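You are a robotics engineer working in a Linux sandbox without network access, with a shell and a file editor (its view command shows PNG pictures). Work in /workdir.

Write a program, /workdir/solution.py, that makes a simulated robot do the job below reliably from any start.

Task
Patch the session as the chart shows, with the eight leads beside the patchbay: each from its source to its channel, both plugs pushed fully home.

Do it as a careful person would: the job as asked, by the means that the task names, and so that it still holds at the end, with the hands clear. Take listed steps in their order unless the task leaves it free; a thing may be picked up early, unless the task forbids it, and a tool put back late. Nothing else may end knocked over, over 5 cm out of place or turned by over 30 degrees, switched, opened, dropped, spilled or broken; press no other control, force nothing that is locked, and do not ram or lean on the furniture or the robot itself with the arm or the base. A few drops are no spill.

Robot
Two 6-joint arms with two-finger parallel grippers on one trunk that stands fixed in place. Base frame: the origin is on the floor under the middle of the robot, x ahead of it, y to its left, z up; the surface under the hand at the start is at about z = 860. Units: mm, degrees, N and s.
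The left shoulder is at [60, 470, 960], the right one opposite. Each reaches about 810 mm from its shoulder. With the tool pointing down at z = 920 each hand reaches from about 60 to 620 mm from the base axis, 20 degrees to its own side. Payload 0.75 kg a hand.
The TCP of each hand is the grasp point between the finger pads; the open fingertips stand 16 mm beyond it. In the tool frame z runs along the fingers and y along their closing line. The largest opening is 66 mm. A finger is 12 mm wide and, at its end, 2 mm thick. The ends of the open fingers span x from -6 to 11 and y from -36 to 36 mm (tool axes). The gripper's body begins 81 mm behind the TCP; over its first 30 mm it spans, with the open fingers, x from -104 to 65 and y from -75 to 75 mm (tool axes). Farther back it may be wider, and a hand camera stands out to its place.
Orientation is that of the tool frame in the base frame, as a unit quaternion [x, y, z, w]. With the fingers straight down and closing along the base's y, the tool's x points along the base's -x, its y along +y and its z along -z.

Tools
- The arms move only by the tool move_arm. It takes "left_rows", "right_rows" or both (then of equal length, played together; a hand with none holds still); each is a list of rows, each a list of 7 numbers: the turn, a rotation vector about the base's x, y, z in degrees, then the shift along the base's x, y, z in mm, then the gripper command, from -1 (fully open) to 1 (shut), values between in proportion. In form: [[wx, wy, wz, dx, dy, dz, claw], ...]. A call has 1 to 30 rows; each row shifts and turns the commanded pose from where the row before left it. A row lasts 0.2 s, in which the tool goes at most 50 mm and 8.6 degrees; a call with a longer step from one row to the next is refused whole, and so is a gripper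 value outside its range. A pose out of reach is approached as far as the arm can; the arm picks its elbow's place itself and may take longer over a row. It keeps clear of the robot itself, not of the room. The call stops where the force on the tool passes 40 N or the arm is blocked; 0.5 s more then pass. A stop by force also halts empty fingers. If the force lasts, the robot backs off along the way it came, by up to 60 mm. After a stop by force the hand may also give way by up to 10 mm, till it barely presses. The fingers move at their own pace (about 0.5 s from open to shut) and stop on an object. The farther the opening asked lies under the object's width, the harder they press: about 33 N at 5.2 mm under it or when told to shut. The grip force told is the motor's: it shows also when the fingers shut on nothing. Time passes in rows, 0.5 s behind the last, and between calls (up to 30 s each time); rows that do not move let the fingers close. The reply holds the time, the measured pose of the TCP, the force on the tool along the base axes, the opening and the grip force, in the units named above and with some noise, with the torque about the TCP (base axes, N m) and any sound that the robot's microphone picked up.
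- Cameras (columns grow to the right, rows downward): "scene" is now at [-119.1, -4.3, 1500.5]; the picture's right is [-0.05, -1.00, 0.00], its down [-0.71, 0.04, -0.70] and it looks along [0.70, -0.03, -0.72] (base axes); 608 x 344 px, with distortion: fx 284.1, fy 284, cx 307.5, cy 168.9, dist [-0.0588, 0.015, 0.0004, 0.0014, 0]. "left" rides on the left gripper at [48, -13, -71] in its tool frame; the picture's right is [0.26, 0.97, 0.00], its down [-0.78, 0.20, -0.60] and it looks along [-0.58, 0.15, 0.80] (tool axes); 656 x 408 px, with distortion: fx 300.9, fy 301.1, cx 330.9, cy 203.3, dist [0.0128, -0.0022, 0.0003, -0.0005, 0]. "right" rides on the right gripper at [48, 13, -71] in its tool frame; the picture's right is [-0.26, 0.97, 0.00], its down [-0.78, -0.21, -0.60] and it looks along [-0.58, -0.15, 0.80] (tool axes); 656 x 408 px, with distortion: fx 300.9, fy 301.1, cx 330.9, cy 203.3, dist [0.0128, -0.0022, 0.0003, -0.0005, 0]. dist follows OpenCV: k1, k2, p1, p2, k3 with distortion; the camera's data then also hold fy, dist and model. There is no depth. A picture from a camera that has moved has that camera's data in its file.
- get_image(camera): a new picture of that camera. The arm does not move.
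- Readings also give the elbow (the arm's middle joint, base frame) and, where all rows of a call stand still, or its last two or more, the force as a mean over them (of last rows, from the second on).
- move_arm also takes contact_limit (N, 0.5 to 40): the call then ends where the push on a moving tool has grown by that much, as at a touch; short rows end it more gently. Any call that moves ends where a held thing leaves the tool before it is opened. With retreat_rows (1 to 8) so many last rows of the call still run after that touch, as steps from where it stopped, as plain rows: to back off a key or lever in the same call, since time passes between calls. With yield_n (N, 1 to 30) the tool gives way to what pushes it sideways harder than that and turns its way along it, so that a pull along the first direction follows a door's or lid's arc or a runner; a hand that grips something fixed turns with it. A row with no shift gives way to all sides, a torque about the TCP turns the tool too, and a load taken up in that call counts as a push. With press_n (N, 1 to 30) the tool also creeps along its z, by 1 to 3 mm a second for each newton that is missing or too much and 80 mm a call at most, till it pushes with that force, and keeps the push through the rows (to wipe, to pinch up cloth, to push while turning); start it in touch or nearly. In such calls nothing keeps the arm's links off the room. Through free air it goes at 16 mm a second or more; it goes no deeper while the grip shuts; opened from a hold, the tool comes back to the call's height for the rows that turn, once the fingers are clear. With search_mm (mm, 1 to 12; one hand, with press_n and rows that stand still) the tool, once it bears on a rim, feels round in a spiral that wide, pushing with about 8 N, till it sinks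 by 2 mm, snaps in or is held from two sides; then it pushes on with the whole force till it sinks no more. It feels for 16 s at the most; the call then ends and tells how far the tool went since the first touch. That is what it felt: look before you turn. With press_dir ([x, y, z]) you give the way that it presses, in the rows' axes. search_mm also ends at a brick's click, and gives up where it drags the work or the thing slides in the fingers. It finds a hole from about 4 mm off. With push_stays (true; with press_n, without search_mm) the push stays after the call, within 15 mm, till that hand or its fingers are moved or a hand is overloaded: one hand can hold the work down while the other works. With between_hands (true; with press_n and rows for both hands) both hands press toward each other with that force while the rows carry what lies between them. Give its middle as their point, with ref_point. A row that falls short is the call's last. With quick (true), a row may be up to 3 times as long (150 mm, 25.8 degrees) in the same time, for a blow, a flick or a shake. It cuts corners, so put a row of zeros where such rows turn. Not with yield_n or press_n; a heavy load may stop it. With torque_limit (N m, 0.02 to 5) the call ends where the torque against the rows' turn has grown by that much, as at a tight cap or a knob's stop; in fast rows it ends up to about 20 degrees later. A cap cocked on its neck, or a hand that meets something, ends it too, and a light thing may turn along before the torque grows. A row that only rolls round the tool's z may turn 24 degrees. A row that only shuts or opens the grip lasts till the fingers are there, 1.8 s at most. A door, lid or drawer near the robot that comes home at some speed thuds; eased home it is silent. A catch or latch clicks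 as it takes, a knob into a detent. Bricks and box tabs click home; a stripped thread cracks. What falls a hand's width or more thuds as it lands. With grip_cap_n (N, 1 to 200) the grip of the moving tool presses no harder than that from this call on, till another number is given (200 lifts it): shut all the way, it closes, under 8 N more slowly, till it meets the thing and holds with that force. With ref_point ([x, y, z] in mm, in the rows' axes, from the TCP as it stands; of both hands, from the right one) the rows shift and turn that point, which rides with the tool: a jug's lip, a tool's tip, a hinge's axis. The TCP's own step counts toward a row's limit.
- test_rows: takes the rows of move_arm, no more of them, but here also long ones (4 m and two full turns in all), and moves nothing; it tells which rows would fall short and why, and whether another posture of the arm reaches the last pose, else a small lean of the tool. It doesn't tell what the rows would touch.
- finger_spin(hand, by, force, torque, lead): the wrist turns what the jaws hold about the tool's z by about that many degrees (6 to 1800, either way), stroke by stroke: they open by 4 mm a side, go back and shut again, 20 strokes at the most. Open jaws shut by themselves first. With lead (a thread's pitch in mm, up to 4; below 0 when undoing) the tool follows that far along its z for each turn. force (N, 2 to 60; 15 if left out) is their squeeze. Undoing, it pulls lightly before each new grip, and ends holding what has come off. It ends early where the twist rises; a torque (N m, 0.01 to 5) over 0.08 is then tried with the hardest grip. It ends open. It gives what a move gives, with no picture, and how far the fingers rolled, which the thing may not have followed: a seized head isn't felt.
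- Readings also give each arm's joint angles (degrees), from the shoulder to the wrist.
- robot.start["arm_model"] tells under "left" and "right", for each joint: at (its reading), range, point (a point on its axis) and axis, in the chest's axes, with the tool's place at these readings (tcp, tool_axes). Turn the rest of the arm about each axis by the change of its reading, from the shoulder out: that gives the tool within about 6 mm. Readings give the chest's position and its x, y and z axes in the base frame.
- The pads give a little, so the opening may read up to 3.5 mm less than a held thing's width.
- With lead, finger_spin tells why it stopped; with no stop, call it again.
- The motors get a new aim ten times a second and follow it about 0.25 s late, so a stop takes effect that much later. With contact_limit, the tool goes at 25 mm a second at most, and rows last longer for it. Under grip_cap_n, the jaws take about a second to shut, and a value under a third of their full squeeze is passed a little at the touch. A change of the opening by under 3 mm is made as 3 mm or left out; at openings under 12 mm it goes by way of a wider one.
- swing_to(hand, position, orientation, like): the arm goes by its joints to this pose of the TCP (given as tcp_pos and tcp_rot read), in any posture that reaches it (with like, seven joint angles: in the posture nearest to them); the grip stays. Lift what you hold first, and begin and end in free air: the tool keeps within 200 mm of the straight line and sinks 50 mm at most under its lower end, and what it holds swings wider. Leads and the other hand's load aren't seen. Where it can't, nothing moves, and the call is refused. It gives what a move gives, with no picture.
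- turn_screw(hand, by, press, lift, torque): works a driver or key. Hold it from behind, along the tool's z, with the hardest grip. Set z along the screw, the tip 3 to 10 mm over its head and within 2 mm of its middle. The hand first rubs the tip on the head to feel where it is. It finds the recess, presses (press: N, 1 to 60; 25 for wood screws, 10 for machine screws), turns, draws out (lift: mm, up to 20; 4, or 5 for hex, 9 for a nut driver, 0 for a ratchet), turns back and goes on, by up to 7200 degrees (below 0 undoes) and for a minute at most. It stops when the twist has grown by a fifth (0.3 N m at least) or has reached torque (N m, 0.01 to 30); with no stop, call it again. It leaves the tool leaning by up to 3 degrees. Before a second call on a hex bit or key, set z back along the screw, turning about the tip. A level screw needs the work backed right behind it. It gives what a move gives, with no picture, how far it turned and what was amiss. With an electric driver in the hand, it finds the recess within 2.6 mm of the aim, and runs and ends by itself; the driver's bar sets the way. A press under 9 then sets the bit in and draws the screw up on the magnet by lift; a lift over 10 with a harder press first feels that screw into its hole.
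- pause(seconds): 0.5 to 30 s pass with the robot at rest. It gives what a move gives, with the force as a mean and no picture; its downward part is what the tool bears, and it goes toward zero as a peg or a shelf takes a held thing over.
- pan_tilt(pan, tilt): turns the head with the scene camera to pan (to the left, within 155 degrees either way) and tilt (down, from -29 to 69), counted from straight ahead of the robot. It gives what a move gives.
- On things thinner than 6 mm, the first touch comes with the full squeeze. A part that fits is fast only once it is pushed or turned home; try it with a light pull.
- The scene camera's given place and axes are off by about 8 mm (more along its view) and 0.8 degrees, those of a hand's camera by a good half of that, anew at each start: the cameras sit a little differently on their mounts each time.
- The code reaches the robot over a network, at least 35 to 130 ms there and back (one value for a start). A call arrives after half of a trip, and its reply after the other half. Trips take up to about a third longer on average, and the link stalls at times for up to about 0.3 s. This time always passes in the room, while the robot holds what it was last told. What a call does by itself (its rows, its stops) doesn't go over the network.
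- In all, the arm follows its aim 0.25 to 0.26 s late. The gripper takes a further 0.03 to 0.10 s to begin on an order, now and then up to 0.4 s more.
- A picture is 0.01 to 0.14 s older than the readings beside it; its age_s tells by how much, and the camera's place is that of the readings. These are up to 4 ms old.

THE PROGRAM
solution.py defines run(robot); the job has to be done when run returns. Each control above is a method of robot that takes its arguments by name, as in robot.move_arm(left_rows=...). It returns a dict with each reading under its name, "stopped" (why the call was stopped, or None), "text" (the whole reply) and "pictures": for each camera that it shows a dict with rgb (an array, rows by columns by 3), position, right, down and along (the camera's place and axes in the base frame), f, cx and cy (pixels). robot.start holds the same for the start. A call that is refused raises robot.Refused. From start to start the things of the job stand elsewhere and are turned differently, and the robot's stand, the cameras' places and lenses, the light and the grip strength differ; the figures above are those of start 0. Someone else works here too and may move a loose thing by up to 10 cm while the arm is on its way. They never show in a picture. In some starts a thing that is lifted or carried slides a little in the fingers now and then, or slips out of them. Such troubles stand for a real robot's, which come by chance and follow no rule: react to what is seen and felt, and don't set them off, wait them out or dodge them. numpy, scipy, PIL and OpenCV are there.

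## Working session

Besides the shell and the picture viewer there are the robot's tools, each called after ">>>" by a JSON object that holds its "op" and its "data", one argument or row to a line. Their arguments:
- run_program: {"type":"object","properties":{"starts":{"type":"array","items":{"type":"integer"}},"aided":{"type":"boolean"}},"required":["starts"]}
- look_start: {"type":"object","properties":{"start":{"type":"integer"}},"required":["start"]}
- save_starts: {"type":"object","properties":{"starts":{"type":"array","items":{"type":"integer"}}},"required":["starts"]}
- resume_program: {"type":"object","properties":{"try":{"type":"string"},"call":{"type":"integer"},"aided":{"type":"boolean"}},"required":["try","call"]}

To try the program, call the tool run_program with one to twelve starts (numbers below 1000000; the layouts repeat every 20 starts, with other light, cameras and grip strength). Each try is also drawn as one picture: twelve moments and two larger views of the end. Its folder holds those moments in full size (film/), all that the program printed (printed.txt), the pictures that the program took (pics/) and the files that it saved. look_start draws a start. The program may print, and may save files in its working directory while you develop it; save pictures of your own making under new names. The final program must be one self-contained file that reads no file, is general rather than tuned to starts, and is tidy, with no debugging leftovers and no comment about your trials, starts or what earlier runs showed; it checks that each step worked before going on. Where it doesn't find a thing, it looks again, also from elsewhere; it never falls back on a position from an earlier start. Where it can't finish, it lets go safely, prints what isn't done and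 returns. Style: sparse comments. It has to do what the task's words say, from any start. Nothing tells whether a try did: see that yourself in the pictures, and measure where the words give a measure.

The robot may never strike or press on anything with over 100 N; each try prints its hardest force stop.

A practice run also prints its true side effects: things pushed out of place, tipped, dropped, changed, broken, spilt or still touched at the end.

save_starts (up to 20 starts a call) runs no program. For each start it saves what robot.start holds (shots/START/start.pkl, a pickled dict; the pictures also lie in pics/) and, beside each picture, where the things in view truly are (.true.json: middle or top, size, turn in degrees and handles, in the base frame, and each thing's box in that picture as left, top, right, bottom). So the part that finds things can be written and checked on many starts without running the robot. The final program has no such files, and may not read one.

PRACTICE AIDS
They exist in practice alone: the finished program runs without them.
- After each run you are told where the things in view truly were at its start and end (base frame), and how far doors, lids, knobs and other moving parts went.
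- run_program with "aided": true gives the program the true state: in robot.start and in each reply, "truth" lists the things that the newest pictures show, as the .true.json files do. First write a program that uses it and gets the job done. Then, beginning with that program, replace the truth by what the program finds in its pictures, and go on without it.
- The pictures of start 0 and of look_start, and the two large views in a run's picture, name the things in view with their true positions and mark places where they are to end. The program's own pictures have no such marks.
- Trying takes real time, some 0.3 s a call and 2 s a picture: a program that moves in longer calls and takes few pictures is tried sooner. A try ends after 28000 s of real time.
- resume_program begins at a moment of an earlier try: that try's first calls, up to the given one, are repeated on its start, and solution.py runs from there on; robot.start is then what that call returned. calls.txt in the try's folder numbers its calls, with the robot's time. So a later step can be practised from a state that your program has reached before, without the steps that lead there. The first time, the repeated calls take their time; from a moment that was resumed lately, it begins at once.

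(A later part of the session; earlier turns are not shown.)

```bash
cd /workdir && cat src/p2_kin.py src/p3_see.py
```

```text
JOINTS = [0, 1, 3, 4, 5, 6]


class Chain:
    """Kinematics of one arm, in the base frame."""

    def __init__(self, model, chest, chest_axes):
        frame = np.array(chest_axes, float).T
        self.zero = np.radians(np.array(model["at"])[JOINTS])
        self.limits = np.radians(np.array(model["range"])[JOINTS])
        self.points = np.array(model["point"])[JOINTS] @ frame.T + chest
        self.axes = [unit(frame @ axis) for axis in np.array(model["axis"])[JOINTS]]
        self.tcp = frame @ model["tcp"] + chest
        self.tool = Rotation.from_matrix(frame @ np.array(model["tool_axes"]).T).as_matrix()
        shoulder, elbow, _, wrist = self.points[1:5]
        self.wrist = self.tool.T @ (wrist - self.tcp)
        self.span = np.linalg.norm(elbow - shoulder) + np.linalg.norm(wrist - elbow) - 8

    def forward(self, joints):
        """Place and axes of the tool, and the Jacobian."""
        spin, shift, points, axes = np.eye(3), np.zeros(3), [], []
        for point, axis, angle in zip(self.points, self.axes, joints - self.zero):
            points.append(spin @ point + shift)
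            axes.append(spin @ axis)
            step = cv2.Rodrigues(axis * angle)[0]
            shift = shift + spin @ (point - step @ point)
            spin = spin @ step
        place = spin @ self.tcp + shift
        return place, spin @ self.tool, np.vstack([np.cross(axes, place - np.array(points)).T, np.array(axes).T])

    def solve(self, place, axes, joints):
        """Joint angles for a pose, found from the given ones on, and how far they fall short in mm."""
        scale = np.array([1, 1, 1, 200, 200, 200])
        for _ in range(40):
            now, now_axes, jacobian = self.forward(joints)
            miss = np.r_[place - now, turn_of(axes @ now_axes.T)] * scale
            if np.linalg.norm(miss) < 0.01:
                break
            jacobian = jacobian * scale[:, None]
            step = np.linalg.solve(jacobian.T @ jacobian + 25 * np.eye(6), jacobian.T @ miss)
            joints = joints + step * min(1, 0.4 / np.abs(step).max())
        return joints, float(np.linalg.norm(miss))

    def reach(self, place, axes, seed=None):
        """Joint angles for a pose, well within their ranges and with the wrist bent down, or None."""
        arm = place + axes @ self.wrist - self.points[1]
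        if np.linalg.norm(arm) > self.span:
            return None
        if seed is None:
            waist = self.axes[0][2] * np.radians(heading(arm))
            seed = np.array([waist, 0.2, 1.3, 0.0, 1.3, 0.0])
            seed[5] = turn_of(axes @ self.forward(seed)[1].T) @ self.forward(seed)[2][3:, 5]
        joints, miss = self.solve(place, axes, seed)
        joints = np.radians(wrap(np.degrees(joints)))
        inside = np.all(np.abs(joints - self.limits.mean(1)) < np.diff(self.limits).ravel() / 2 - 0.07)
        return joints if miss < 0.5 and inside and abs(joints[3]) < 2.3 else None


def mount_shift(views, gap):
    """How far the camera truly sits from its given place, from views of the open fingers in the tool's frame."""
    view, pixels = views[0], []
    image = np.log(np.max([v.rgb.max(2) for v in views], 0).astype(np.float32) + 20)
    corners = np.array([[11.0, -gap / 2, 16.0], [11.0, gap / 2, 16.0]])
    cells = np.stack(np.meshgrid(np.arange(-18, 19), np.arange(-18, 19)), -1)
    for corner, side in zip(corners, (-1, 1)):
        at, *rays = view.project(corner + np.array([[0, 0, 0], [-11, 0, 0], [19, side * 16, -61]]))
        wedge = np.ones(cells.shape[:2], np.float32)
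        for edge, other in (rays, rays[::-1]):
            normal = unit([at[1] - edge[1], edge[0] - at[0]])
            wedge *= np.clip(0.5 + cells @ normal * np.sign(normal @ (other - at)) / 2, 0, 1)
        u, v = np.round(at).astype(int)
        place, match = peak(cv2.matchTemplate(image[v - 78:v + 79, u - 78:u + 79], -wedge, cv2.TM_CCOEFF_NORMED))
        if match < 0.75:
            return None
        pixels.append(np.array([u, v]) + place[::-1] - 60)
    fit = least_squares(lambda shift: (view.project(corners - shift) - pixels).ravel(), np.zeros(3))
    return fit.x if np.linalg.norm(fit.fun) < 6 and np.linalg.norm(fit.x) < 25 else None


def white_of(view):
    """The colour cast of a camera, from the brightest of the nearly grey pixels."""
    grey = np.abs(view.chroma).max(2) < 0.35
    light = view.logs.mean(2)
    return np.median(view.chroma[grey & (light >= np.percentile(light[grey], 90))], 0)


# Log ratios red/green and blue/green of each lead's colour, less those of white.
TINTS = {"red": (1.0, -0.12), "orange": (0.59, -0.88), "yellow": (0.16, -1.15), "green": (-0.62, -0.47),
         "blue": (-0.35, 0.58), "purple": (0.41, 0.7), "pink": (0.52, 0.16), "white": (0.0, 0.0)}
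# A plug, measured from the middle of its coloured body toward its tip.
TIP, COLLAR, BODY, BOOT = 50.0, 20.3, 14.0, -24.0
SHAFT_RADIUS, RADIUS, BOOT_RADII = 3.0, 7.0, (4.3, 2.8)
Plug = namedtuple("Plug", "middle axis quality", defaults=[1.0])


def tip_of(plug):
    return plug.middle + plug.axis * TIP


def likeness(view, colour):
    """How much each pixel looks like this lead, from 0 to 1."""
    tint = np.float32(TINTS[colour])
    if colour == "white":
        return np.exp(-(view.chroma ** 2).sum(2) / 0.06) * np.clip((view.logs.mean(2) - 4.0) / 0.7, 0, 1)
    strength = np.clip(view.chroma @ tint / (tint @ tint), 0.85, 1.2 if colour == "pink" else 1.8)
    miss = ((view.chroma - strength[..., None] * tint) ** 2).sum(2)
    return np.exp(-miss / (0.075 * strength ** 2)) * np.clip((view.logs.max(2) - 3.0) / 0.5, 0, 1)


def edge_field(view, blur):
    """Per pixel, a vector of twice the angle of the gradient; its length is 1 on the crest of a clear edge."""
    image = cv2.GaussianBlur(np.dstack([view.logs.mean(2), view.chroma]), (0, 0), blur)
    dx, dy = (cv2.Scharr(image, -1, *order, scale=(blur + 0.8) / 13) for order in ((1, 0), (0, 1)))
    field = np.dstack([(dx * dx - dy * dy).sum(2), (2 * dx * dy).sum(2)])
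    crest = cv2.dilate(np.linalg.norm(field, axis=2), np.ones((2 * round(blur) + 3,) * 2))
    return field / (crest + 0.15 ** 2)[..., None]


def plug_outline(from_behind, held):
    """Spots on a plug's edges (along it, across the sight, toward the eye), the way they run, and their weights."""
    def sides(weight, count, first, last):
        return [((along, k * radius, 0), (last[0] - first[0], k * (last[1] - first[1]), 0), weight / count / 2)
                for along, radius in np.linspace(first, last, count) for k in (-1, 1)]

    def arc(weight, along, radius, angles, near=1):
        return [((along, k * radius * np.sin(a), near * radius * np.cos(a)), (0, k * np.cos(a), -near * np.sin(a)),
                 weight / len(angles) / 2) for a in angles for k in (-1, 1)]

    near = 1 if from_behind else -1
    edges = sides(2.0, 7, (COLLAR + 7, SHAFT_RADIUS), (TIP - 3, SHAFT_RADIUS))
    edges += sides(0.6, 2, (BODY + 2, RADIUS), (COLLAR - 1.5, RADIUS))
    edges += sides(0.8 if held else 2.5, 6, (3 - BODY, RADIUS), (BODY - 2, RADIUS))
    edges += sides(0.8, 3, (BOOT + 1, BOOT_RADII[1] + 0.15), (BOOT + 6, BOOT_RADII[1] + 0.9))
    edges += arc(0.8, TIP + 0.2, 0.8, (0.3,), near) + arc(0.8, COLLAR, RADIUS, (0.65, 0.95), near)
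    edges += arc(1.5, BODY, RADIUS, (0.15, 0.5, 0.85)) + arc(0.8, -BODY, RADIUS, (0.75, 1.05), -near)
    edges += arc(1.0, -BODY, BOOT_RADII[0] if from_behind else RADIUS, (0.1, 0.35))
    edges += arc(0.5, BOOT, BOOT_RADII[1], (0.3,))
    spots, ways, weights = (np.float32(part) for part in zip(*edges))
    return np.vstack([spots, spots + 0.5 * unit(ways)]).astype(np.float32), weights / weights.sum()


class PlugMatcher:
    """Scores poses of a plug of one colour against a view. A pose is the middle followed by the axis."""

    def __init__(self, view, colour, held=False):
        self.view, self.colour, self.held = view, colour, held
        self.like, self.light = likeness(view, colour), view.logs.max(2)
        self.fields = {blur: edge_field(view, blur) for blur in (2.0, 0.7)}
        self.outlines = np.array([plug_outline(behind, held)[0] for behind in (False, True)])
        self.weights = plug_outline(True, held)[1]

    def pixels(self, poses, spots):
        sight, axis = poses[:, :3] - self.view.place, unit(poses[:, 3:])
        side, camera = unit(np.cross(axis, sight)), self.view.axes @ self.view.lens.T
        frames = np.stack([axis, side, np.cross(axis, side)], 1) @ camera
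        rays = np.float32(spots) @ np.float32(frames) + np.float32(sight @ camera)[:, None]
        return rays[..., :2] / np.maximum(rays[..., 2:], 1)

    def mean(self, image, poses, alongs, acrosses, radius):
        spots = [(s, a, np.sqrt(max(radius ** 2 - a * a, 0))) for s in alongs for a in acrosses]
        return cv2.remap(image, self.pixels(poses, spots), None, cv2.INTER_LINEAR).mean(1)

    def areas(self, poses):
        """How well the coloured body and the black boot fit, up to 1."""
        length = np.linspace(-11, 11, 5)
        body = self.mean(self.like, poses, length, (-4.5, 0, 4.5), RADIUS)
        around = self.mean(self.like, poses, length, (-9.5, 9.5), 0) + 0.4 * self.mean(self.like, poses, (-20,), (0,), 3.3)
        if self.colour != "white":
            around += 0.4 * self.mean(self.like, poses, (17.5, 30), (-2, 2), 5)
        darker = (self.mean(self.light, poses, (-8, 8, 17), (-3, 3), RADIUS)
                  - self.mean(self.light, poses, (-19, -22), (0,), 3.3))
        return body * (0.6 + 0.4 * np.clip(darker / 0.7, -1, 1)) - 0.5 * around

    def edges(self, poses, blur=0.7):
        """How well the edges fit, up to 1."""
        behind = np.sum((poses[:, :3] - self.view.place) * poses[:, 3:], 1) > 0
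        spots, ahead = np.split(self.pixels(poses, self.outlines[behind.astype(int)]), 2, 1)
        u, v = np.moveaxis(ahead - spots, 2, 0)
        field = cv2.remap(self.fields[blur], np.ascontiguousarray(spots), None, cv2.INTER_LINEAR)
        return (field[..., 0] * (v * v - u * u) - field[..., 1] * 2 * u * v) / (u * u + v * v + 1e-6) @ self.weights

    def fit(self, poses, cost):
        """The best plug found by differential evolution from these poses on; `cost` rates a pose's unlikeliness."""
        random = np.random.default_rng(0)
        scores = self.areas(poses) - cost(poses)
        poses = poses[np.argsort(-scores)[:200]]
        for blur, rounds in ((2.0, 14), (0.7, 22)):
            def rate(poses):
                return self.edges(poses, blur) + 0.5 * self.areas(poses) - cost(poses)

            scores = rate(poses)
            for _ in range(rounds):
                best = poses[np.argsort(-scores)[random.integers(0, 25, len(poses))]]
                first, second = poses[random.integers(0, len(poses), (2, len(poses)))]
                step = random.uniform(0.1, 0.7, (len(poses), 1))
                trials = poses + random.uniform(0, 1.2, step.shape) * (best - poses) + step * (first - second)
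                trials += random.normal(0, blur, poses.shape) * [0.08, 0.08, 0.08, 0.003, 0.003, 0.003]
                trials[:, 3:] = unit(trials[:, 3:])
                rated = rate(trials)
                poses, scores = np.where((rated > scores)[:, None], trials, poses), np.maximum(rated, scores)
        best = poses[[np.argmax(scores)]]
        shaft = 0 if self.colour == "white" else self.mean(self.like, best, (28, 34, 40, 46), (-1, 1), SHAFT_RADIUS)
        quality = self.edges(best) * np.clip(self.areas(best) / 0.4, 0, 1) * np.clip(1.2 - shaft, 0, 1)
        return Plug(best[0, :3], best[0, 3:], float(quality[0]))


def floor_at(points):
    return np.where(np.all(np.abs(np.asarray(points)[..., :2]) <= BAY_HALF, -1), 0.0, -BAY_HEIGHT)


def height_over_floor(poses):
    """How far the lowest point of each plug is above the desk or the panel."""
    level = np.sqrt(np.clip(1 - poses[:, 5] ** 2, 0, 1))
    points = [(poses[:, :3] + along * poses[:, 3:], radius) for along, radius in
              ((TIP - 1, SHAFT_RADIUS), (COLLAR, RADIUS), (-BODY, RADIUS))]
    return np.min([point[:, 2] - radius * level - floor_at(point) for point, radius in points], 0)


def settled(plug, ray):
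    """The plug slid along the line of sight onto the desk or the panel, if it is that close to lying there."""
    axis = unit(plug.axis * [1, 1, 0]) if abs(plug.axis[2]) < 0.08 else plug.axis
    height = height_over_floor(np.r_[plug.middle, axis][None])[0]
    if not -10 < height < 3 or ray[2] > -0.4:
        return plug
    return Plug(plug.middle - ray * height / ray[2], axis, plug.quality)


def loose_plugs(view, colour, around, within):
    """The plugs of a colour that a view shows within some distance of a point, best first."""
    def cost(poses):
        height = height_over_floor(poses)
        return 0.02 * np.clip(-2 - height, 0, 50) + 0.006 * np.clip(np.abs(height), 0, 12) + 0.3 * np.clip(poses[:, 5] - 0.05, 0, 0.4)

    matcher, random, plugs = PlugMatcher(view, colour), np.random.default_rng(0), []
    solid = cv2.GaussianBlur(cv2.erode(matcher.like, np.ones((7, 7))), (0, 0), 4)
    spots = np.argwhere((solid == cv2.dilate(solid, np.ones((15, 15)))) & (solid > 0.1))
    for row, column in sorted(spots, key=lambda spot: -solid[tuple(spot)])[:30]:
        ray = view.ray((column, row))
        points = view.place + np.arange(55, 500, 2.0)[:, None] * ray
        above = np.logical_and.accumulate(points[:, 2] > floor_at(points) + 1)
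        points = points[above & (points[:, 2] < 90) & (np.linalg.norm((points - around)[:, :2], axis=1) < within)]
        if not len(points) or any(np.linalg.norm(np.cross(plug.middle - view.place, ray)) < 13 for plug in plugs):
            continue
        middles = points[-1 - (len(points) * random.random(3000) ** 3).astype(int)] + random.normal(0, 3, (3000, 3))
        axes = unit(random.normal(0, 1, (3000, 3)) * [1, 1, 0.5])
        poses = np.c_[middles, axes]
        if np.max(matcher.areas(poses) - cost(poses)) > 0.3:
            plug = matcher.fit(poses, cost)
            if plug.quality > 0.25 and all(np.linalg.norm(plug.middle - other.middle) > 10 for other in plugs):
                plugs.append(settled(plug, ray))
    return sorted(plugs, key=lambda plug: -plug.quality)


def standing_plug(view, colour, socket):
    """The plug that stands in a jack, at any depth."""
    def cost(poses):
        foot = poses[:, :3] + poses[:, 3:] * poses[:, 2:3] - socket
        return (0.02 * (np.sum(foot[:, :2] ** 2, 1) / 1.0 ** 2 + np.sum(poses[:, 3:5] ** 2, 1) / 0.05 ** 2)
                + 0.1 * np.clip(COLLAR - 2 - poses[:, 2], 0, None))

    random = np.random.default_rng(0)
    axes = unit(random.normal(0, 0.04, (1500, 3)) - UP)
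    middles = socket - axes * random.uniform(COLLAR - 2, TIP, (1500, 1)) + random.normal(0, 1, (1500, 3))
    return PlugMatcher(view, colour).fit(np.c_[middles, axes], cost)


def hand_angle(plug):
    return float(np.degrees(np.arctan2(plug.axis[0], plug.axis[2])))


def held_plug(view, colour, expected, slide, swing):
    """The plug between the fingers, from a view in the tool's frame. It is expected within `slide` mm and `swing` degrees."""
    def cost(poses):
        moved = np.linalg.norm(poses[:, :3] - expected.middle, axis=1) / slide
        turned = np.degrees(np.linalg.norm(poses[:, 3:] - expected.axis, axis=1)) / swing
        return 0.02 * ((poses[:, 1] / 0.7) ** 2 + (poses[:, 4] / 0.03) ** 2) + 0.04 * np.log1p(moved ** 2 + turned ** 2)

    random = np.random.default_rng(0)
    angles = np.radians(hand_angle(expected) + random.normal(0, 2 * swing + 5, 4000))
    middles = expected.middle * [1, 0, 1] + random.normal(0, 1, (4000, 3)) * [slide + 3, 0.4, slide + 3]
    return PlugMatcher(view, colour, held=True).fit(np.c_[middles, np.sin(angles), 0 * angles, np.cos(angles)], cost)


def cord_beside(view, socket, colours):
    """A cord that lies on the panel close to a jack: how clearly it shows, the way to it and its distance.

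    One that hangs in the air looks too wide to count."""
    best = (0.0, EX, 0.0)
    for colour in colours:
        like = likeness(view, colour)
        for way in (about_z(angle) @ EX for angle in range(0, 180, 10)):
            points = grid(socket + UP * 2, way, np.cross(UP, way), 16, 12, 0.5)
            radius, along = np.linalg.norm((points - socket)[..., :2], axis=2), np.abs(np.arange(-24, 25)) / 2
            counts = view.shows(view.project(points)) & (radius > 9 if colour == "white" else along <= 6)
            across = (view.sample(like, points) * counts).sum(1) / np.maximum(counts.sum(1), 10)
            flanks = np.maximum(np.maximum(across[:-16], across[16:]), across[1:-15] + across[15:-1] - 0.5)
            ridge = np.convolve(across, np.ones(5) / 5, "same")[8:-8] - flanks
            offset = (np.argmax(ridge) - 24) / 2
            if ridge.max() > best[0]:
                best = (float(ridge.max()), way * (1 if offset >= 0 else -1), abs(offset))
    return best
```

```bash
cd /workdir && cat src/p4_hand.py
```

```text
SLACK = np.radians([0.29, 0.6, 0.4, 0.12, 0.1, 0.2])
COMPLIANCE = np.radians([0.4, 0.28, 0.217, 1.0, 0.53, 1.8])
FRICTION = np.array([0.2, 1.3, 1.25, 0.05, 0.12, 0.07])
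FLEX, OPEN = np.radians(0.35), 66.0


class Trouble(Exception):
    """A step did not work and has to be taken again."""


class Snag(Trouble):
    """The cord of the held plug is caught."""


def tool_axes(axis, closing, angle):
    """Axes of a tool that holds a plug at `angle` degrees to its fingers, the tip on the camera's side."""
    cos, sin, normal = np.cos(np.radians(angle)), np.sin(np.radians(angle)), np.cross(axis, closing)
    return np.array([axis * sin - normal * cos, closing, axis * cos + normal * sin]).T


def upright(bearing, lean=0.0):
    """Axes of a tool that points down, its camera toward `bearing`, leaning away from the camera by `lean`."""
    return tool_axes(-UP, about_z(bearing) @ -EY, lean)


def wound(anchor, place, axes):
    """By how many degrees a cord, which leaves the fingers away from the camera, goes round them to get to a jack."""
    return wrap(heading(anchor - place) - heading(axes[:, 1]) + 90)


class Hand:
    """One arm, moved in the patchbay's frame. A Kalman filter keeps track of what its readings are off by."""

    def __init__(self, robot, name):
        start = robot.start
        self.robot, self.name, self.side = robot, name, 1 if name == "left" else -1
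        self.chain = Chain(start["arm_model"][name], np.array(start["chest position"]), start["chest axes"])
        self.slack, self.claw = np.zeros(6), -1.0
        self.held, self.heard, self.barred = None, "", set()
        self.anchor, self.wound = None, 0.0
        self.read(start)
        self.mount = View(start["pictures"][name]).within(*self.chain.forward(self.joints)[:2])
        self.mount_shift, self.white, self.aim = np.zeros(3), np.array([0.09, -0.1]), self.joints
        self.expect_bay([380.0, 0.0, 910.0], 0.0)

    def expect_bay(self, origin, yaw):
        """State: the patchbay's origin and heading, then the lasting and the passing offsets of the joints."""
        self.state = np.r_[origin, np.radians([yaw, 0, 1.0, -1.3, 0, 0, 0]), np.zeros(6)]
        self.doubt = np.diag(np.r_[10, 10, 4, np.radians([1.5, 1.5, 1.0, 1.2, 2.5, 2.5, 2.5]), np.full(6, FLEX)] ** 2)

    def read(self, reply):
        place, axes = reply[self.name + "_tcp_pos"], Rotation.from_quat(reply[self.name + "_tcp_rot"]).as_matrix()
        self.joints = self.chain.solve(place, axes, np.radians(reply[self.name + "_joint angles"])[JOINTS])[0]
        self.gap, self.force = reply[self.name + "_finger_gap"], np.array(reply[self.name + "_contact_force"])

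    def frame(self):
        return self.state[:3], turn(UP * self.state[3]), self.state[4:10] + self.state[10:]

    def pose(self, joints=None):
        origin, frame, offsets = self.frame()
        place, axes, _ = self.chain.forward((self.joints if joints is None else joints) + offsets)
        return frame.T @ (place - origin), frame.T @ axes

    def joints_for(self, place, axes, seed=None):
        """Joint angles that bring the tool to a pose, or None where it is out of reach."""
        origin, frame, offsets = self.frame()
        joints = self.chain.reach(origin + frame @ place, frame @ axes, None if seed is None else seed + offsets)
        return None if joints is None else joints - offsets

    def shoulder(self):
        origin, frame, _ = self.frame()
        return frame.T @ (self.chain.points[1] - origin)

    def inward(self, place):
        """Bearing from a place to the shoulder."""
        return heading(self.shoulder() - place)

    def within_reach(self, place, axes):
        """The pose, with the tool raised away from the shoulder as far as is needed to reach it."""
        hinge = unit(np.cross(UP, self.shoulder() - place))
        for angle in np.radians(np.arange(0, 100, 4)):
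            if self.joints_for(place, turn(hinge * angle) @ axes) is not None:
                return place, turn(hinge * angle) @ axes
        raise Trouble("a place is out of reach")

    def path(self, poses, pace):
        """Joint angles row by row: straight lines between the poses, turning as the joints would."""
        path = [self.joints]
        for place, axes in poses:
            first, last = path[-1], self.joints_for(place, axes)
            if last is None:
                raise Trouble("a place is out of reach")
            begin = self.pose(first)[0]
            turns = [self.pose(first + (last - first) * share)[1] for share in np.linspace(0, 1, 7)]
            swing = 6 * max(np.degrees(np.linalg.norm(turn_of(b @ a.T))) for a, b in zip(turns, turns[1:]))
            count = int(max(np.linalg.norm(place - begin) / pace, swing / 7.5)) + 1
            for share in np.arange(1, count + 1) / count:
                blend = first + (last - first) * share
                straight = self.joints_for(begin + (place - begin) * share, self.pose(blend)[1], blend)
                path.append(blend if straight is None else straight)
        return path

    def hold(self, plug, anchor):
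        """Notes the plug that the fingers have shut on, and the jack in which the other end of its lead stands, if any."""
        place, axes = self.pose()
        note("log", "picked at", axes.T @ (plug.middle - place))  #DEV
        if not self.holds():
            raise Trouble("the fingers missed the plug")
        self.held = Plug(axes.T @ (plug.middle - place) * [1, 0, 1], unit(axes.T @ plug.axis * [1, 0, 1]))
        self.anchor, self.barred, self.wound = anchor, set(), 0.0 if anchor is None else wound(anchor, place, axes)

    def headroom(self, target):
        """How high the cord lets the tip of the held plug go over a jack."""
        return 78 if self.anchor is None else np.interp(np.linalg.norm(target - self.anchor), (150, 210), (90, 72))

    def winding_to(self, target, swings):
        """For each swing of the hand at a jack, how far the cord ends wound round it, and how far the way there leads
        round the lead's other plug: on the far side of it, if the cord would otherwise wind too far."""
        sweep = wrap(heading(target - self.anchor) - heading(self.pose()[0] - self.anchor))
        path = self.path([self.within_reach(target + UP * 115, upright(self.inward(target), 28))], 100)
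        coils = self.wound + sweep - wrap(np.diff([heading(self.pose(joints)[1][:, 1]) for joints in path])).sum() - swings
        laps = 360 * np.sign(coils) * (np.abs(coils) > 195)
        return coils - laps, sweep - laps

    def go(self, *poses, gap=None, pace=40.0, **options):
        path = self.path(poses, pace)
        self.claw = self.claw if gap is None else 1 - 2 * gap / OPEN
        self.follow(path, **options)

    def ease(self, *poses, touching=False):
        """Moves a held plug in short stages, and backs off where its cord pulls."""
        path, begin, way = self.path(poses, 34), 0, 0.0
        for end in range(1, len(path)):
            (place, axes), (next_place, next_axes) = self.pose(path[end - 1]), self.pose(path[end])
            way += np.linalg.norm(next_place - place) + 50 * np.linalg.norm(turn_of(next_axes @ axes.T))
            if way > (70 if self.anchor is None else 28) or end == len(path) - 1:
                self.follow(path[begin:end + 1], touching=touching and not begin)
                if self.tugged():
                    self.follow(path[max(begin - 1, 0):end + 1][::-1], touching=True)
                    raise Snag("a cord is caught")
                begin, way = end, 0.0

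    def follow(self, path, push=0.0, touching=False, **options):
        """Moves along a path. Each joint is aimed ahead by its friction and by its share of a downward push."""
        note("path", self, path)  #DEV
        if self.held and self.anchor is not None:
            self.wound += wrap(np.diff([wound(self.anchor, *self.pose(joints)) for joints in path])).sum()
        rows, (place, axes, _) = [], self.chain.forward(self.aim if touching else self.joints + self.slack)
        for before, joints in zip(path, path[1:]):
            self.slack = np.clip(self.slack + 15 * (joints - before), -SLACK, SLACK)
            self.aim = joints + self.slack - COMPLIANCE * self.chain.forward(joints)[2][2] * push / 1000
            next_place, next_axes, _ = self.chain.forward(self.aim)
            row = np.r_[np.degrees(turn_of(next_axes @ axes.T)), next_place - place]
            parts = int(max(np.linalg.norm(row[:3]) / 8.55, np.linalg.norm(row[3:]) / 49.5)) + 1
            rows += [row / parts] * parts
            place, axes = next_place, next_axes
        for first in range(0, len(rows), 30):
            reply = self.play(rows[first:first + 30], **options)
            if reply["stopped"]:
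                raise Trouble("the arm was stopped")

    def tugged(self):
        """Whether the force on the tool is more than the joints' friction explains."""
        by_friction = np.linalg.pinv(self.chain.forward(self.joints)[2].T)[:3] * FRICTION * 1000
        load = self.force + by_friction @ (self.slack / SLACK)
        tug = np.linalg.solve(np.eye(3) + by_friction @ by_friction.T / 38, load)
        note("log", "   tug", tug) if np.linalg.norm(tug) > 4.5 else None  #DEV
        return np.linalg.norm(tug) > 7.5

    def settle(self, place, axes, matter=(1, 1, 1)):
        """A last short move, repeated where the joints' friction leaves the tool off along the axes that matter."""
        for _ in range(3):
            self.go((place, axes), pace=14)
            if np.linalg.norm((self.pose()[0] - place) * matter) < 2.5 or self.force[2] > 12:
                return

    def withdraw(self):
        """Backs the open fingers out from among the cords. If a loop hangs on them, they go down and turn out of it."""
        place, axes = self.pose()
        way = -axes[:, 2] if axes[2, 2] < -0.7 else UP
        low, high = (place + way * max((height - place[2]) / way[2], 5) for height in (72, 125))
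        for swing in np.array([0, 70, -70, 110]) * (1 if self.wound > 0 else -1):
            spin = about_z(swing)
            turned = (low, low + spin @ (high - low), low + spin @ (high - low) + UP * 25)
            with suppress(Trouble):
                if swing:
                    self.go(self.within_reach(low, self.pose()[1]), self.within_reach(low, spin @ axes), gap=16, pace=30)
                self.go(*[self.within_reach(point, spin @ axes) for point in turned], pace=30)
                if not self.tugged():
                    return
            note("log", "SNAG", swing)  #DEV

    def rise(self, height):
        """Backs out along the fingers and goes up to a height, unless the tool is there already."""
        if not self.held and floor_at(self.pose()[0]) == 0 and self.pose()[0][2] < 100:
            self.withdraw()
        place, axes = self.pose()
        if place[2] < height - 10:
            back = place + (UP if self.held else -axes[:, 2]) * min(25, height - place[2])
            move = self.ease if self.held else self.go
            move(self.within_reach(back, axes), self.within_reach(np.r_[back[:2], height], axes))

    def over_cords(self, place, axes):
        """Poses on the way to another that keep the empty hand above the cords on the panel."""
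        here, here_axes = self.pose()
        over = [abs(end[1]) < BAY_HALF[1] + 15 for end in (here, place)]
        if not any(over) and here[1] * place[1] > 0 or np.linalg.norm((here - place)[:2]) < 30:
            return []
        return [self.within_reach(np.r_[end[:2], 150], turned) for end, turned, needed in
                ((here, here_axes, over[0] or not over[1]), (place, axes, over[1] or not over[0])) if needed and end[2] < 135]

    def over_panel(self, place, axes):
        """Poses on the way to another that keep a held plug above those in the panel, if the way leads across it."""
        here, here_axes = self.pose()
        if not floor_at(np.linspace(here, place, 12)).max() == 0:
            return []
        return [self.within_reach(np.r_[end[:2], 115], turned) for end, turned in ((here, here_axes), (place, axes))]

    def play(self, rows, **options):
        rows = [[*map(float, row), self.claw] for row in rows]
        try:
            reply = self.robot.move_arm(**{self.name + "_rows": rows}, **options)
        except self.robot.Refused as refusal:
            raise Trouble("a move was refused") from refusal
        self.take_in(reply)
        if reply["stopped"]:
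            self.slack, self.aim = np.zeros(6), self.joints
        return reply

    def take_in(self, reply):
        before = self.joints
        self.read(reply)
        self.heard += str(reply.get("heard") or "")
        keep = np.exp(-0.03 - np.linalg.norm(self.joints - before) / 0.7)
        decay = np.r_[np.ones(10), np.full(6, keep)]
        self.state = self.state * decay
        self.doubt = self.doubt * np.outer(decay, decay) + np.diag((1 - decay ** 2) * FLEX ** 2)

    def grip(self, gap, **options):
        self.claw = 1 - 2 * gap / OPEN
        return self.play([np.zeros(6)], **options)

    def holds(self):
        return 9.5 < self.gap < 15.5

    def tip(self):
        place, axes = self.pose()
        return place + axes @ tip_of(self.held)

    def camera(self, view):
        place, axes = self.pose()
        return view.at(place + axes @ (self.mount.place + self.mount_shift), axes @ self.mount.axes)

    def snap(self):
        reply = self.robot.get_image(camera=self.name)
        self.heard += str(reply.get("heard") or "")
        view = View(reply["pictures"][self.name], self.white)
        axes = view.axes @ self.mount.axes.T
        self.joints = self.chain.solve(view.place - axes @ self.mount.place, axes, self.joints)[0]
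        return self.camera(view)

    def look(self, anew=False):
        """A new view in the patchbay's frame, corrected by the panel where it shows. The patchbay may have been jogged."""
        view = self.snap()
        _, frame, offsets = self.frame()
        jacobian = self.chain.forward(self.joints + offsets)[2]
        shifts, turns = frame.T @ jacobian[:3], frame.T @ jacobian[3:]
        by_joint = np.vstack([shifts + np.cross(turns.T, view.place - self.pose()[0]).T, turns])
        by_state = np.c_[np.vstack([-frame.T, np.zeros((3, 3))]), -np.r_[np.cross(UP, view.place), UP], by_joint, by_joint]
        state, prior, self.marks = self.state, self.doubt, 0
        for jog, needed in ((0.02, 3), (1.0, 10)):
            loosened = prior + np.diag(np.r_[6, 6, 0, 0.025, np.zeros(12)] * jog) ** 2
            doubt = by_state @ loosened @ by_state.T + np.diag([0.01] * 3 + [1e-6] * 3)
            reach = float(np.clip(round(3 * np.sqrt(np.diag(doubt) @ [1, 1, 0, 2e4, 2e4, 0])), 5, 16))
            fit = register_anew(view, doubt) if anew else register(view, doubt, np.zeros(6), reach)
            if fit and fit[2] >= max(needed, 1.5 * self.marks + 2):
                nudge, left, self.marks, missed = fit
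                gain = loosened @ by_state.T @ np.linalg.inv(doubt)
                self.state, self.doubt = state + gain @ nudge, loosened - gain @ (doubt - left) @ gain.T
                note("log", "   look jogged", fit[2:]) if jog == 1 else None  #DEV
                if self.marks > 0.4 * missed:
                    break
        note("look", self, view, self.camera(view), reach, self.marks and (0, 0, self.marks, missed))  #DEV
        return self.camera(view)
```

```bash
cd /workdir && cat src/p5_job.py; cat e.py mk.py
```

```text
CHART = {"red": (1, 3), "blue": (2, 1), "yellow": (3, 5), "green": (4, 2),
         "orange": (5, 7), "white": (6, 4), "purple": (7, 8), "pink": (8, 6)}
JACKS = list(product(("source", "channel"), range(1, 9)))
# Where a plug's middle lies in the tool's frame when the fingers hold its body, or bear on it from behind.
PAD, BEYOND = np.array([5.5, 0.0, 9.0]), np.array([16.8, 0.0, 28.8])
GRIP_ANGLE, PARKED_DEPTH, HOME_DEPTH, SEATED_HEIGHT, DOUBTED = 28.0, 17.0, TIP - COLLAR, 19.5, 0.5
SPAN, SURE, ANGLES = 200.0, 0.43, (6.0, 38.0)


def gripped(angle, middle=np.array([4.0, 0.0, 10.0])):
    return Plug(middle, np.array([np.sin(np.radians(angle)), 0.0, np.cos(np.radians(angle))]))


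def poised(held, bearing, tip):
    """The tool's pose that holds a plug upright with its tip at a point."""
    axes = upright(bearing, hand_angle(held))
    return tip - axes @ tip_of(held), axes


def wall_spots():
    """Places on the patchbay's front and cheeks, each with the bearing from which a plug is set against it."""
    spots = [(-BAY_HALF[0], y, 0) for y in range(-133, 134, 38)]
    for side in (1, -1):
        spots += [(x, side * BAY_HALF[1], -side * bearing) for x, bearing in ((0, 90), (-30, 90), (-54, 110))]
        spots += [(-BAY_HALF[0], side * 159, side * 20)]
    return spots


def pivoting(held, point, bearing, lean, goal):
    """Poses that swing a held plug to `goal` degrees from the fingers, its tip pressed against a wall at a point."""
    ahead, poses = about_z(bearing) @ EX, []
    for share in np.linspace(0, 1, 8):
        now = lean * (1 - share ** 2)
        axes, plug = upright(bearing, now), gripped(now + (hand_angle(held) - lean) * (1 - share) + goal * share, held.middle)
        poses.append((point + ahead * (4 - 5 * share) - axes @ (tip_of(plug) - plug.axis * SHAFT_RADIUS), axes))
    return poses


def hand_points(gap):
    """Points on the fingers, the camera and the body of the gripper, in the tool's frame."""
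    finger = ((16, 0, 11, 2), (4, -5, 15, 5), (-8, -8, 18, 8), (-20, -10, 22, 11), (-32, -12, 26, 14),
              (-45, -15, 30, 16), (-63, -20, 28, 22))
    points = [(x, k * (gap / 2 + out * share), z)
              for z, back, front, out in finger for x in (back, front) for k in (-1, 1) for share in (0, 1)]
    points += [(x, y, z) for x, z in ((45, -60), (55, -59), (64, -58), (71, -67), (78, -77)) for y in range(-33, 34, 11)]
    points += product((-35, 35), (-42 - gap / 2, 42 + gap / 2), (-81,))
    points += product((-104, -70), (-25, 25), (-105, -135))
    return np.array(points + list(product((-45, 45), (-45, 45), (-200,))), float)


def outside_rod(points, first, last, radius):
    share = np.clip((points - first) @ (last - first) / np.sum((last - first) ** 2), 0, 1)
    return np.linalg.norm(points - first - share[..., None] * (last - first), axis=-1) - radius


def outside_fixtures(points, back):
    """Distance from the patchbay's sides, the chart behind it and the things at the back; floors may be touched."""
    x, y, z = np.moveaxis(points, -1, 0)
    bay = np.max([np.abs(x) - BAY_HALF[0], np.abs(y) - BAY_HALF[1], np.where(z > -1.5, z + 8, z)], 0)
    chart = np.max([0.3 * (z + BAY_HEIGHT) - 0.95 * (x - 85), y - 250, -200 - y, z - 250], 0)
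    return np.min([bay, chart, np.maximum(back - x, z - 45), z + BAY_HEIGHT + 10], 0)


def goals_of(colour):
    return list(zip(("source", "channel"), CHART[colour]))


def winding(way):
    """By how many degrees a cord winds round the hand while its plugs, one after the other, go from jack to jack."""
    (first, one), (second, other) = way
    return sum(abs(wrap(heading(jack(*fixed) - jack(*end)) - heading(jack(*fixed) - jack(*start))))
               for start, end, fixed in ((first, one, second), (second, other, one)))


def route(colour, side, seated, reach, barred=()):
    """The cheapest way for a lead that lies on one side: its cost and, plug by plug, the first jack and the goal.

    A plug that one hand can't bring to its goal is stood loosely in a free jack, from where it is taken on.
    The first plug stays near its own side, so that the second isn't dragged onto the panel."""
    standing, goals = [key for key in seated if seated[key] == colour], goals_of(colour)
    free = [key for key in JACKS if key not in seated and side in reach[key]]
    spots = {key: jack(*key) for key in JACKS}
    crowd = {key: sum(abs(key[1] - other[1]) + (key[0] != other[0]) <= 1 for other in seated) for key in JACKS}

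    def stops(index, goal):
        options = []
        for key in standing[index:index + 1] or free:
            drag = np.interp(side * spots[key][1], (-95, -57, -19, 19, 57, 133), (12, 8, 2.5, 0.9, 0.1, 0)) * (index == 0)
            if index == len(standing) and key in barred:
                continue
            if key == goal:
                options.append((drag, key))
            elif key not in goals and reach[key] & reach[goal]:
                way = abs(spots[key][1] - spots[goal][1]) / 400
                options.append((drag + 1.5 + way + 0.25 * crowd[key] + 0.3 * (key[0] == "source"), key))
        return sorted(options)[:6]

    ways = []
    for one, other in (goals, goals[::-1]):
        for (cost, first), (more, second) in product(stops(0, one), stops(1, other)):
            strain = max(np.linalg.norm(spots[first] - spots[second]) - SPAN, 0)
            if first != second and strain < 37:
                way = [(first, one), (second, other)]
                beyond = 0.8 * ((first[0], second[0]) == ("channel", "source"))
                ways.append((cost + more + beyond + strain / 4 + min(winding(way), winding(way[::-1])) / 120, way))
    return min(ways, default=(50, None))


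def working_order(places, reach):
    """The order of the leads, given by their distances to the left: inner ones first, unless free jacks would run out."""
    @lru_cache(None)
    def best(left):
        seated = {key: colour for colour in places if colour not in left for key in goals_of(colour)}
        options = []
        for colour in left:
            between = sum(0 < places[other] / places[colour] < 1 for other in left)
            cost, rest = best(tuple(other for other in left if other != colour))
            options.append((cost + 4 * between + route(colour, np.sign(places[colour]), seated, reach)[0], (colour,) + rest))
        return min(options, default=(0, ()))

    return best(tuple(places))[1]
def exp(job):
    Dev.most=12; Dev.until=1400
    job.work()
    for hand in job.hands.values(): job.rest(hand)
    job.scene(); print([c for c in CHART if not job.done(c)], Dev.troubles)
def run(robot): dev_run(robot,exp)
import sys, glob
# mk.py [tail files]: with tails a development build, without the clean one
src=''.join(open(f).read() for f in sorted(glob.glob('/workdir/src/p*.py')))
if len(sys.argv)>1: src+=''.join('\n'+open(f).read() for f in ['/workdir/d_tail.py']+sys.argv[1:] if f!='dev')
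else: src=''.join(l for l in src.splitlines(True) if '#DEV' not in l)
open('/workdir/solution.py','w').write(src); compile(src,'solution.py','exec')
```

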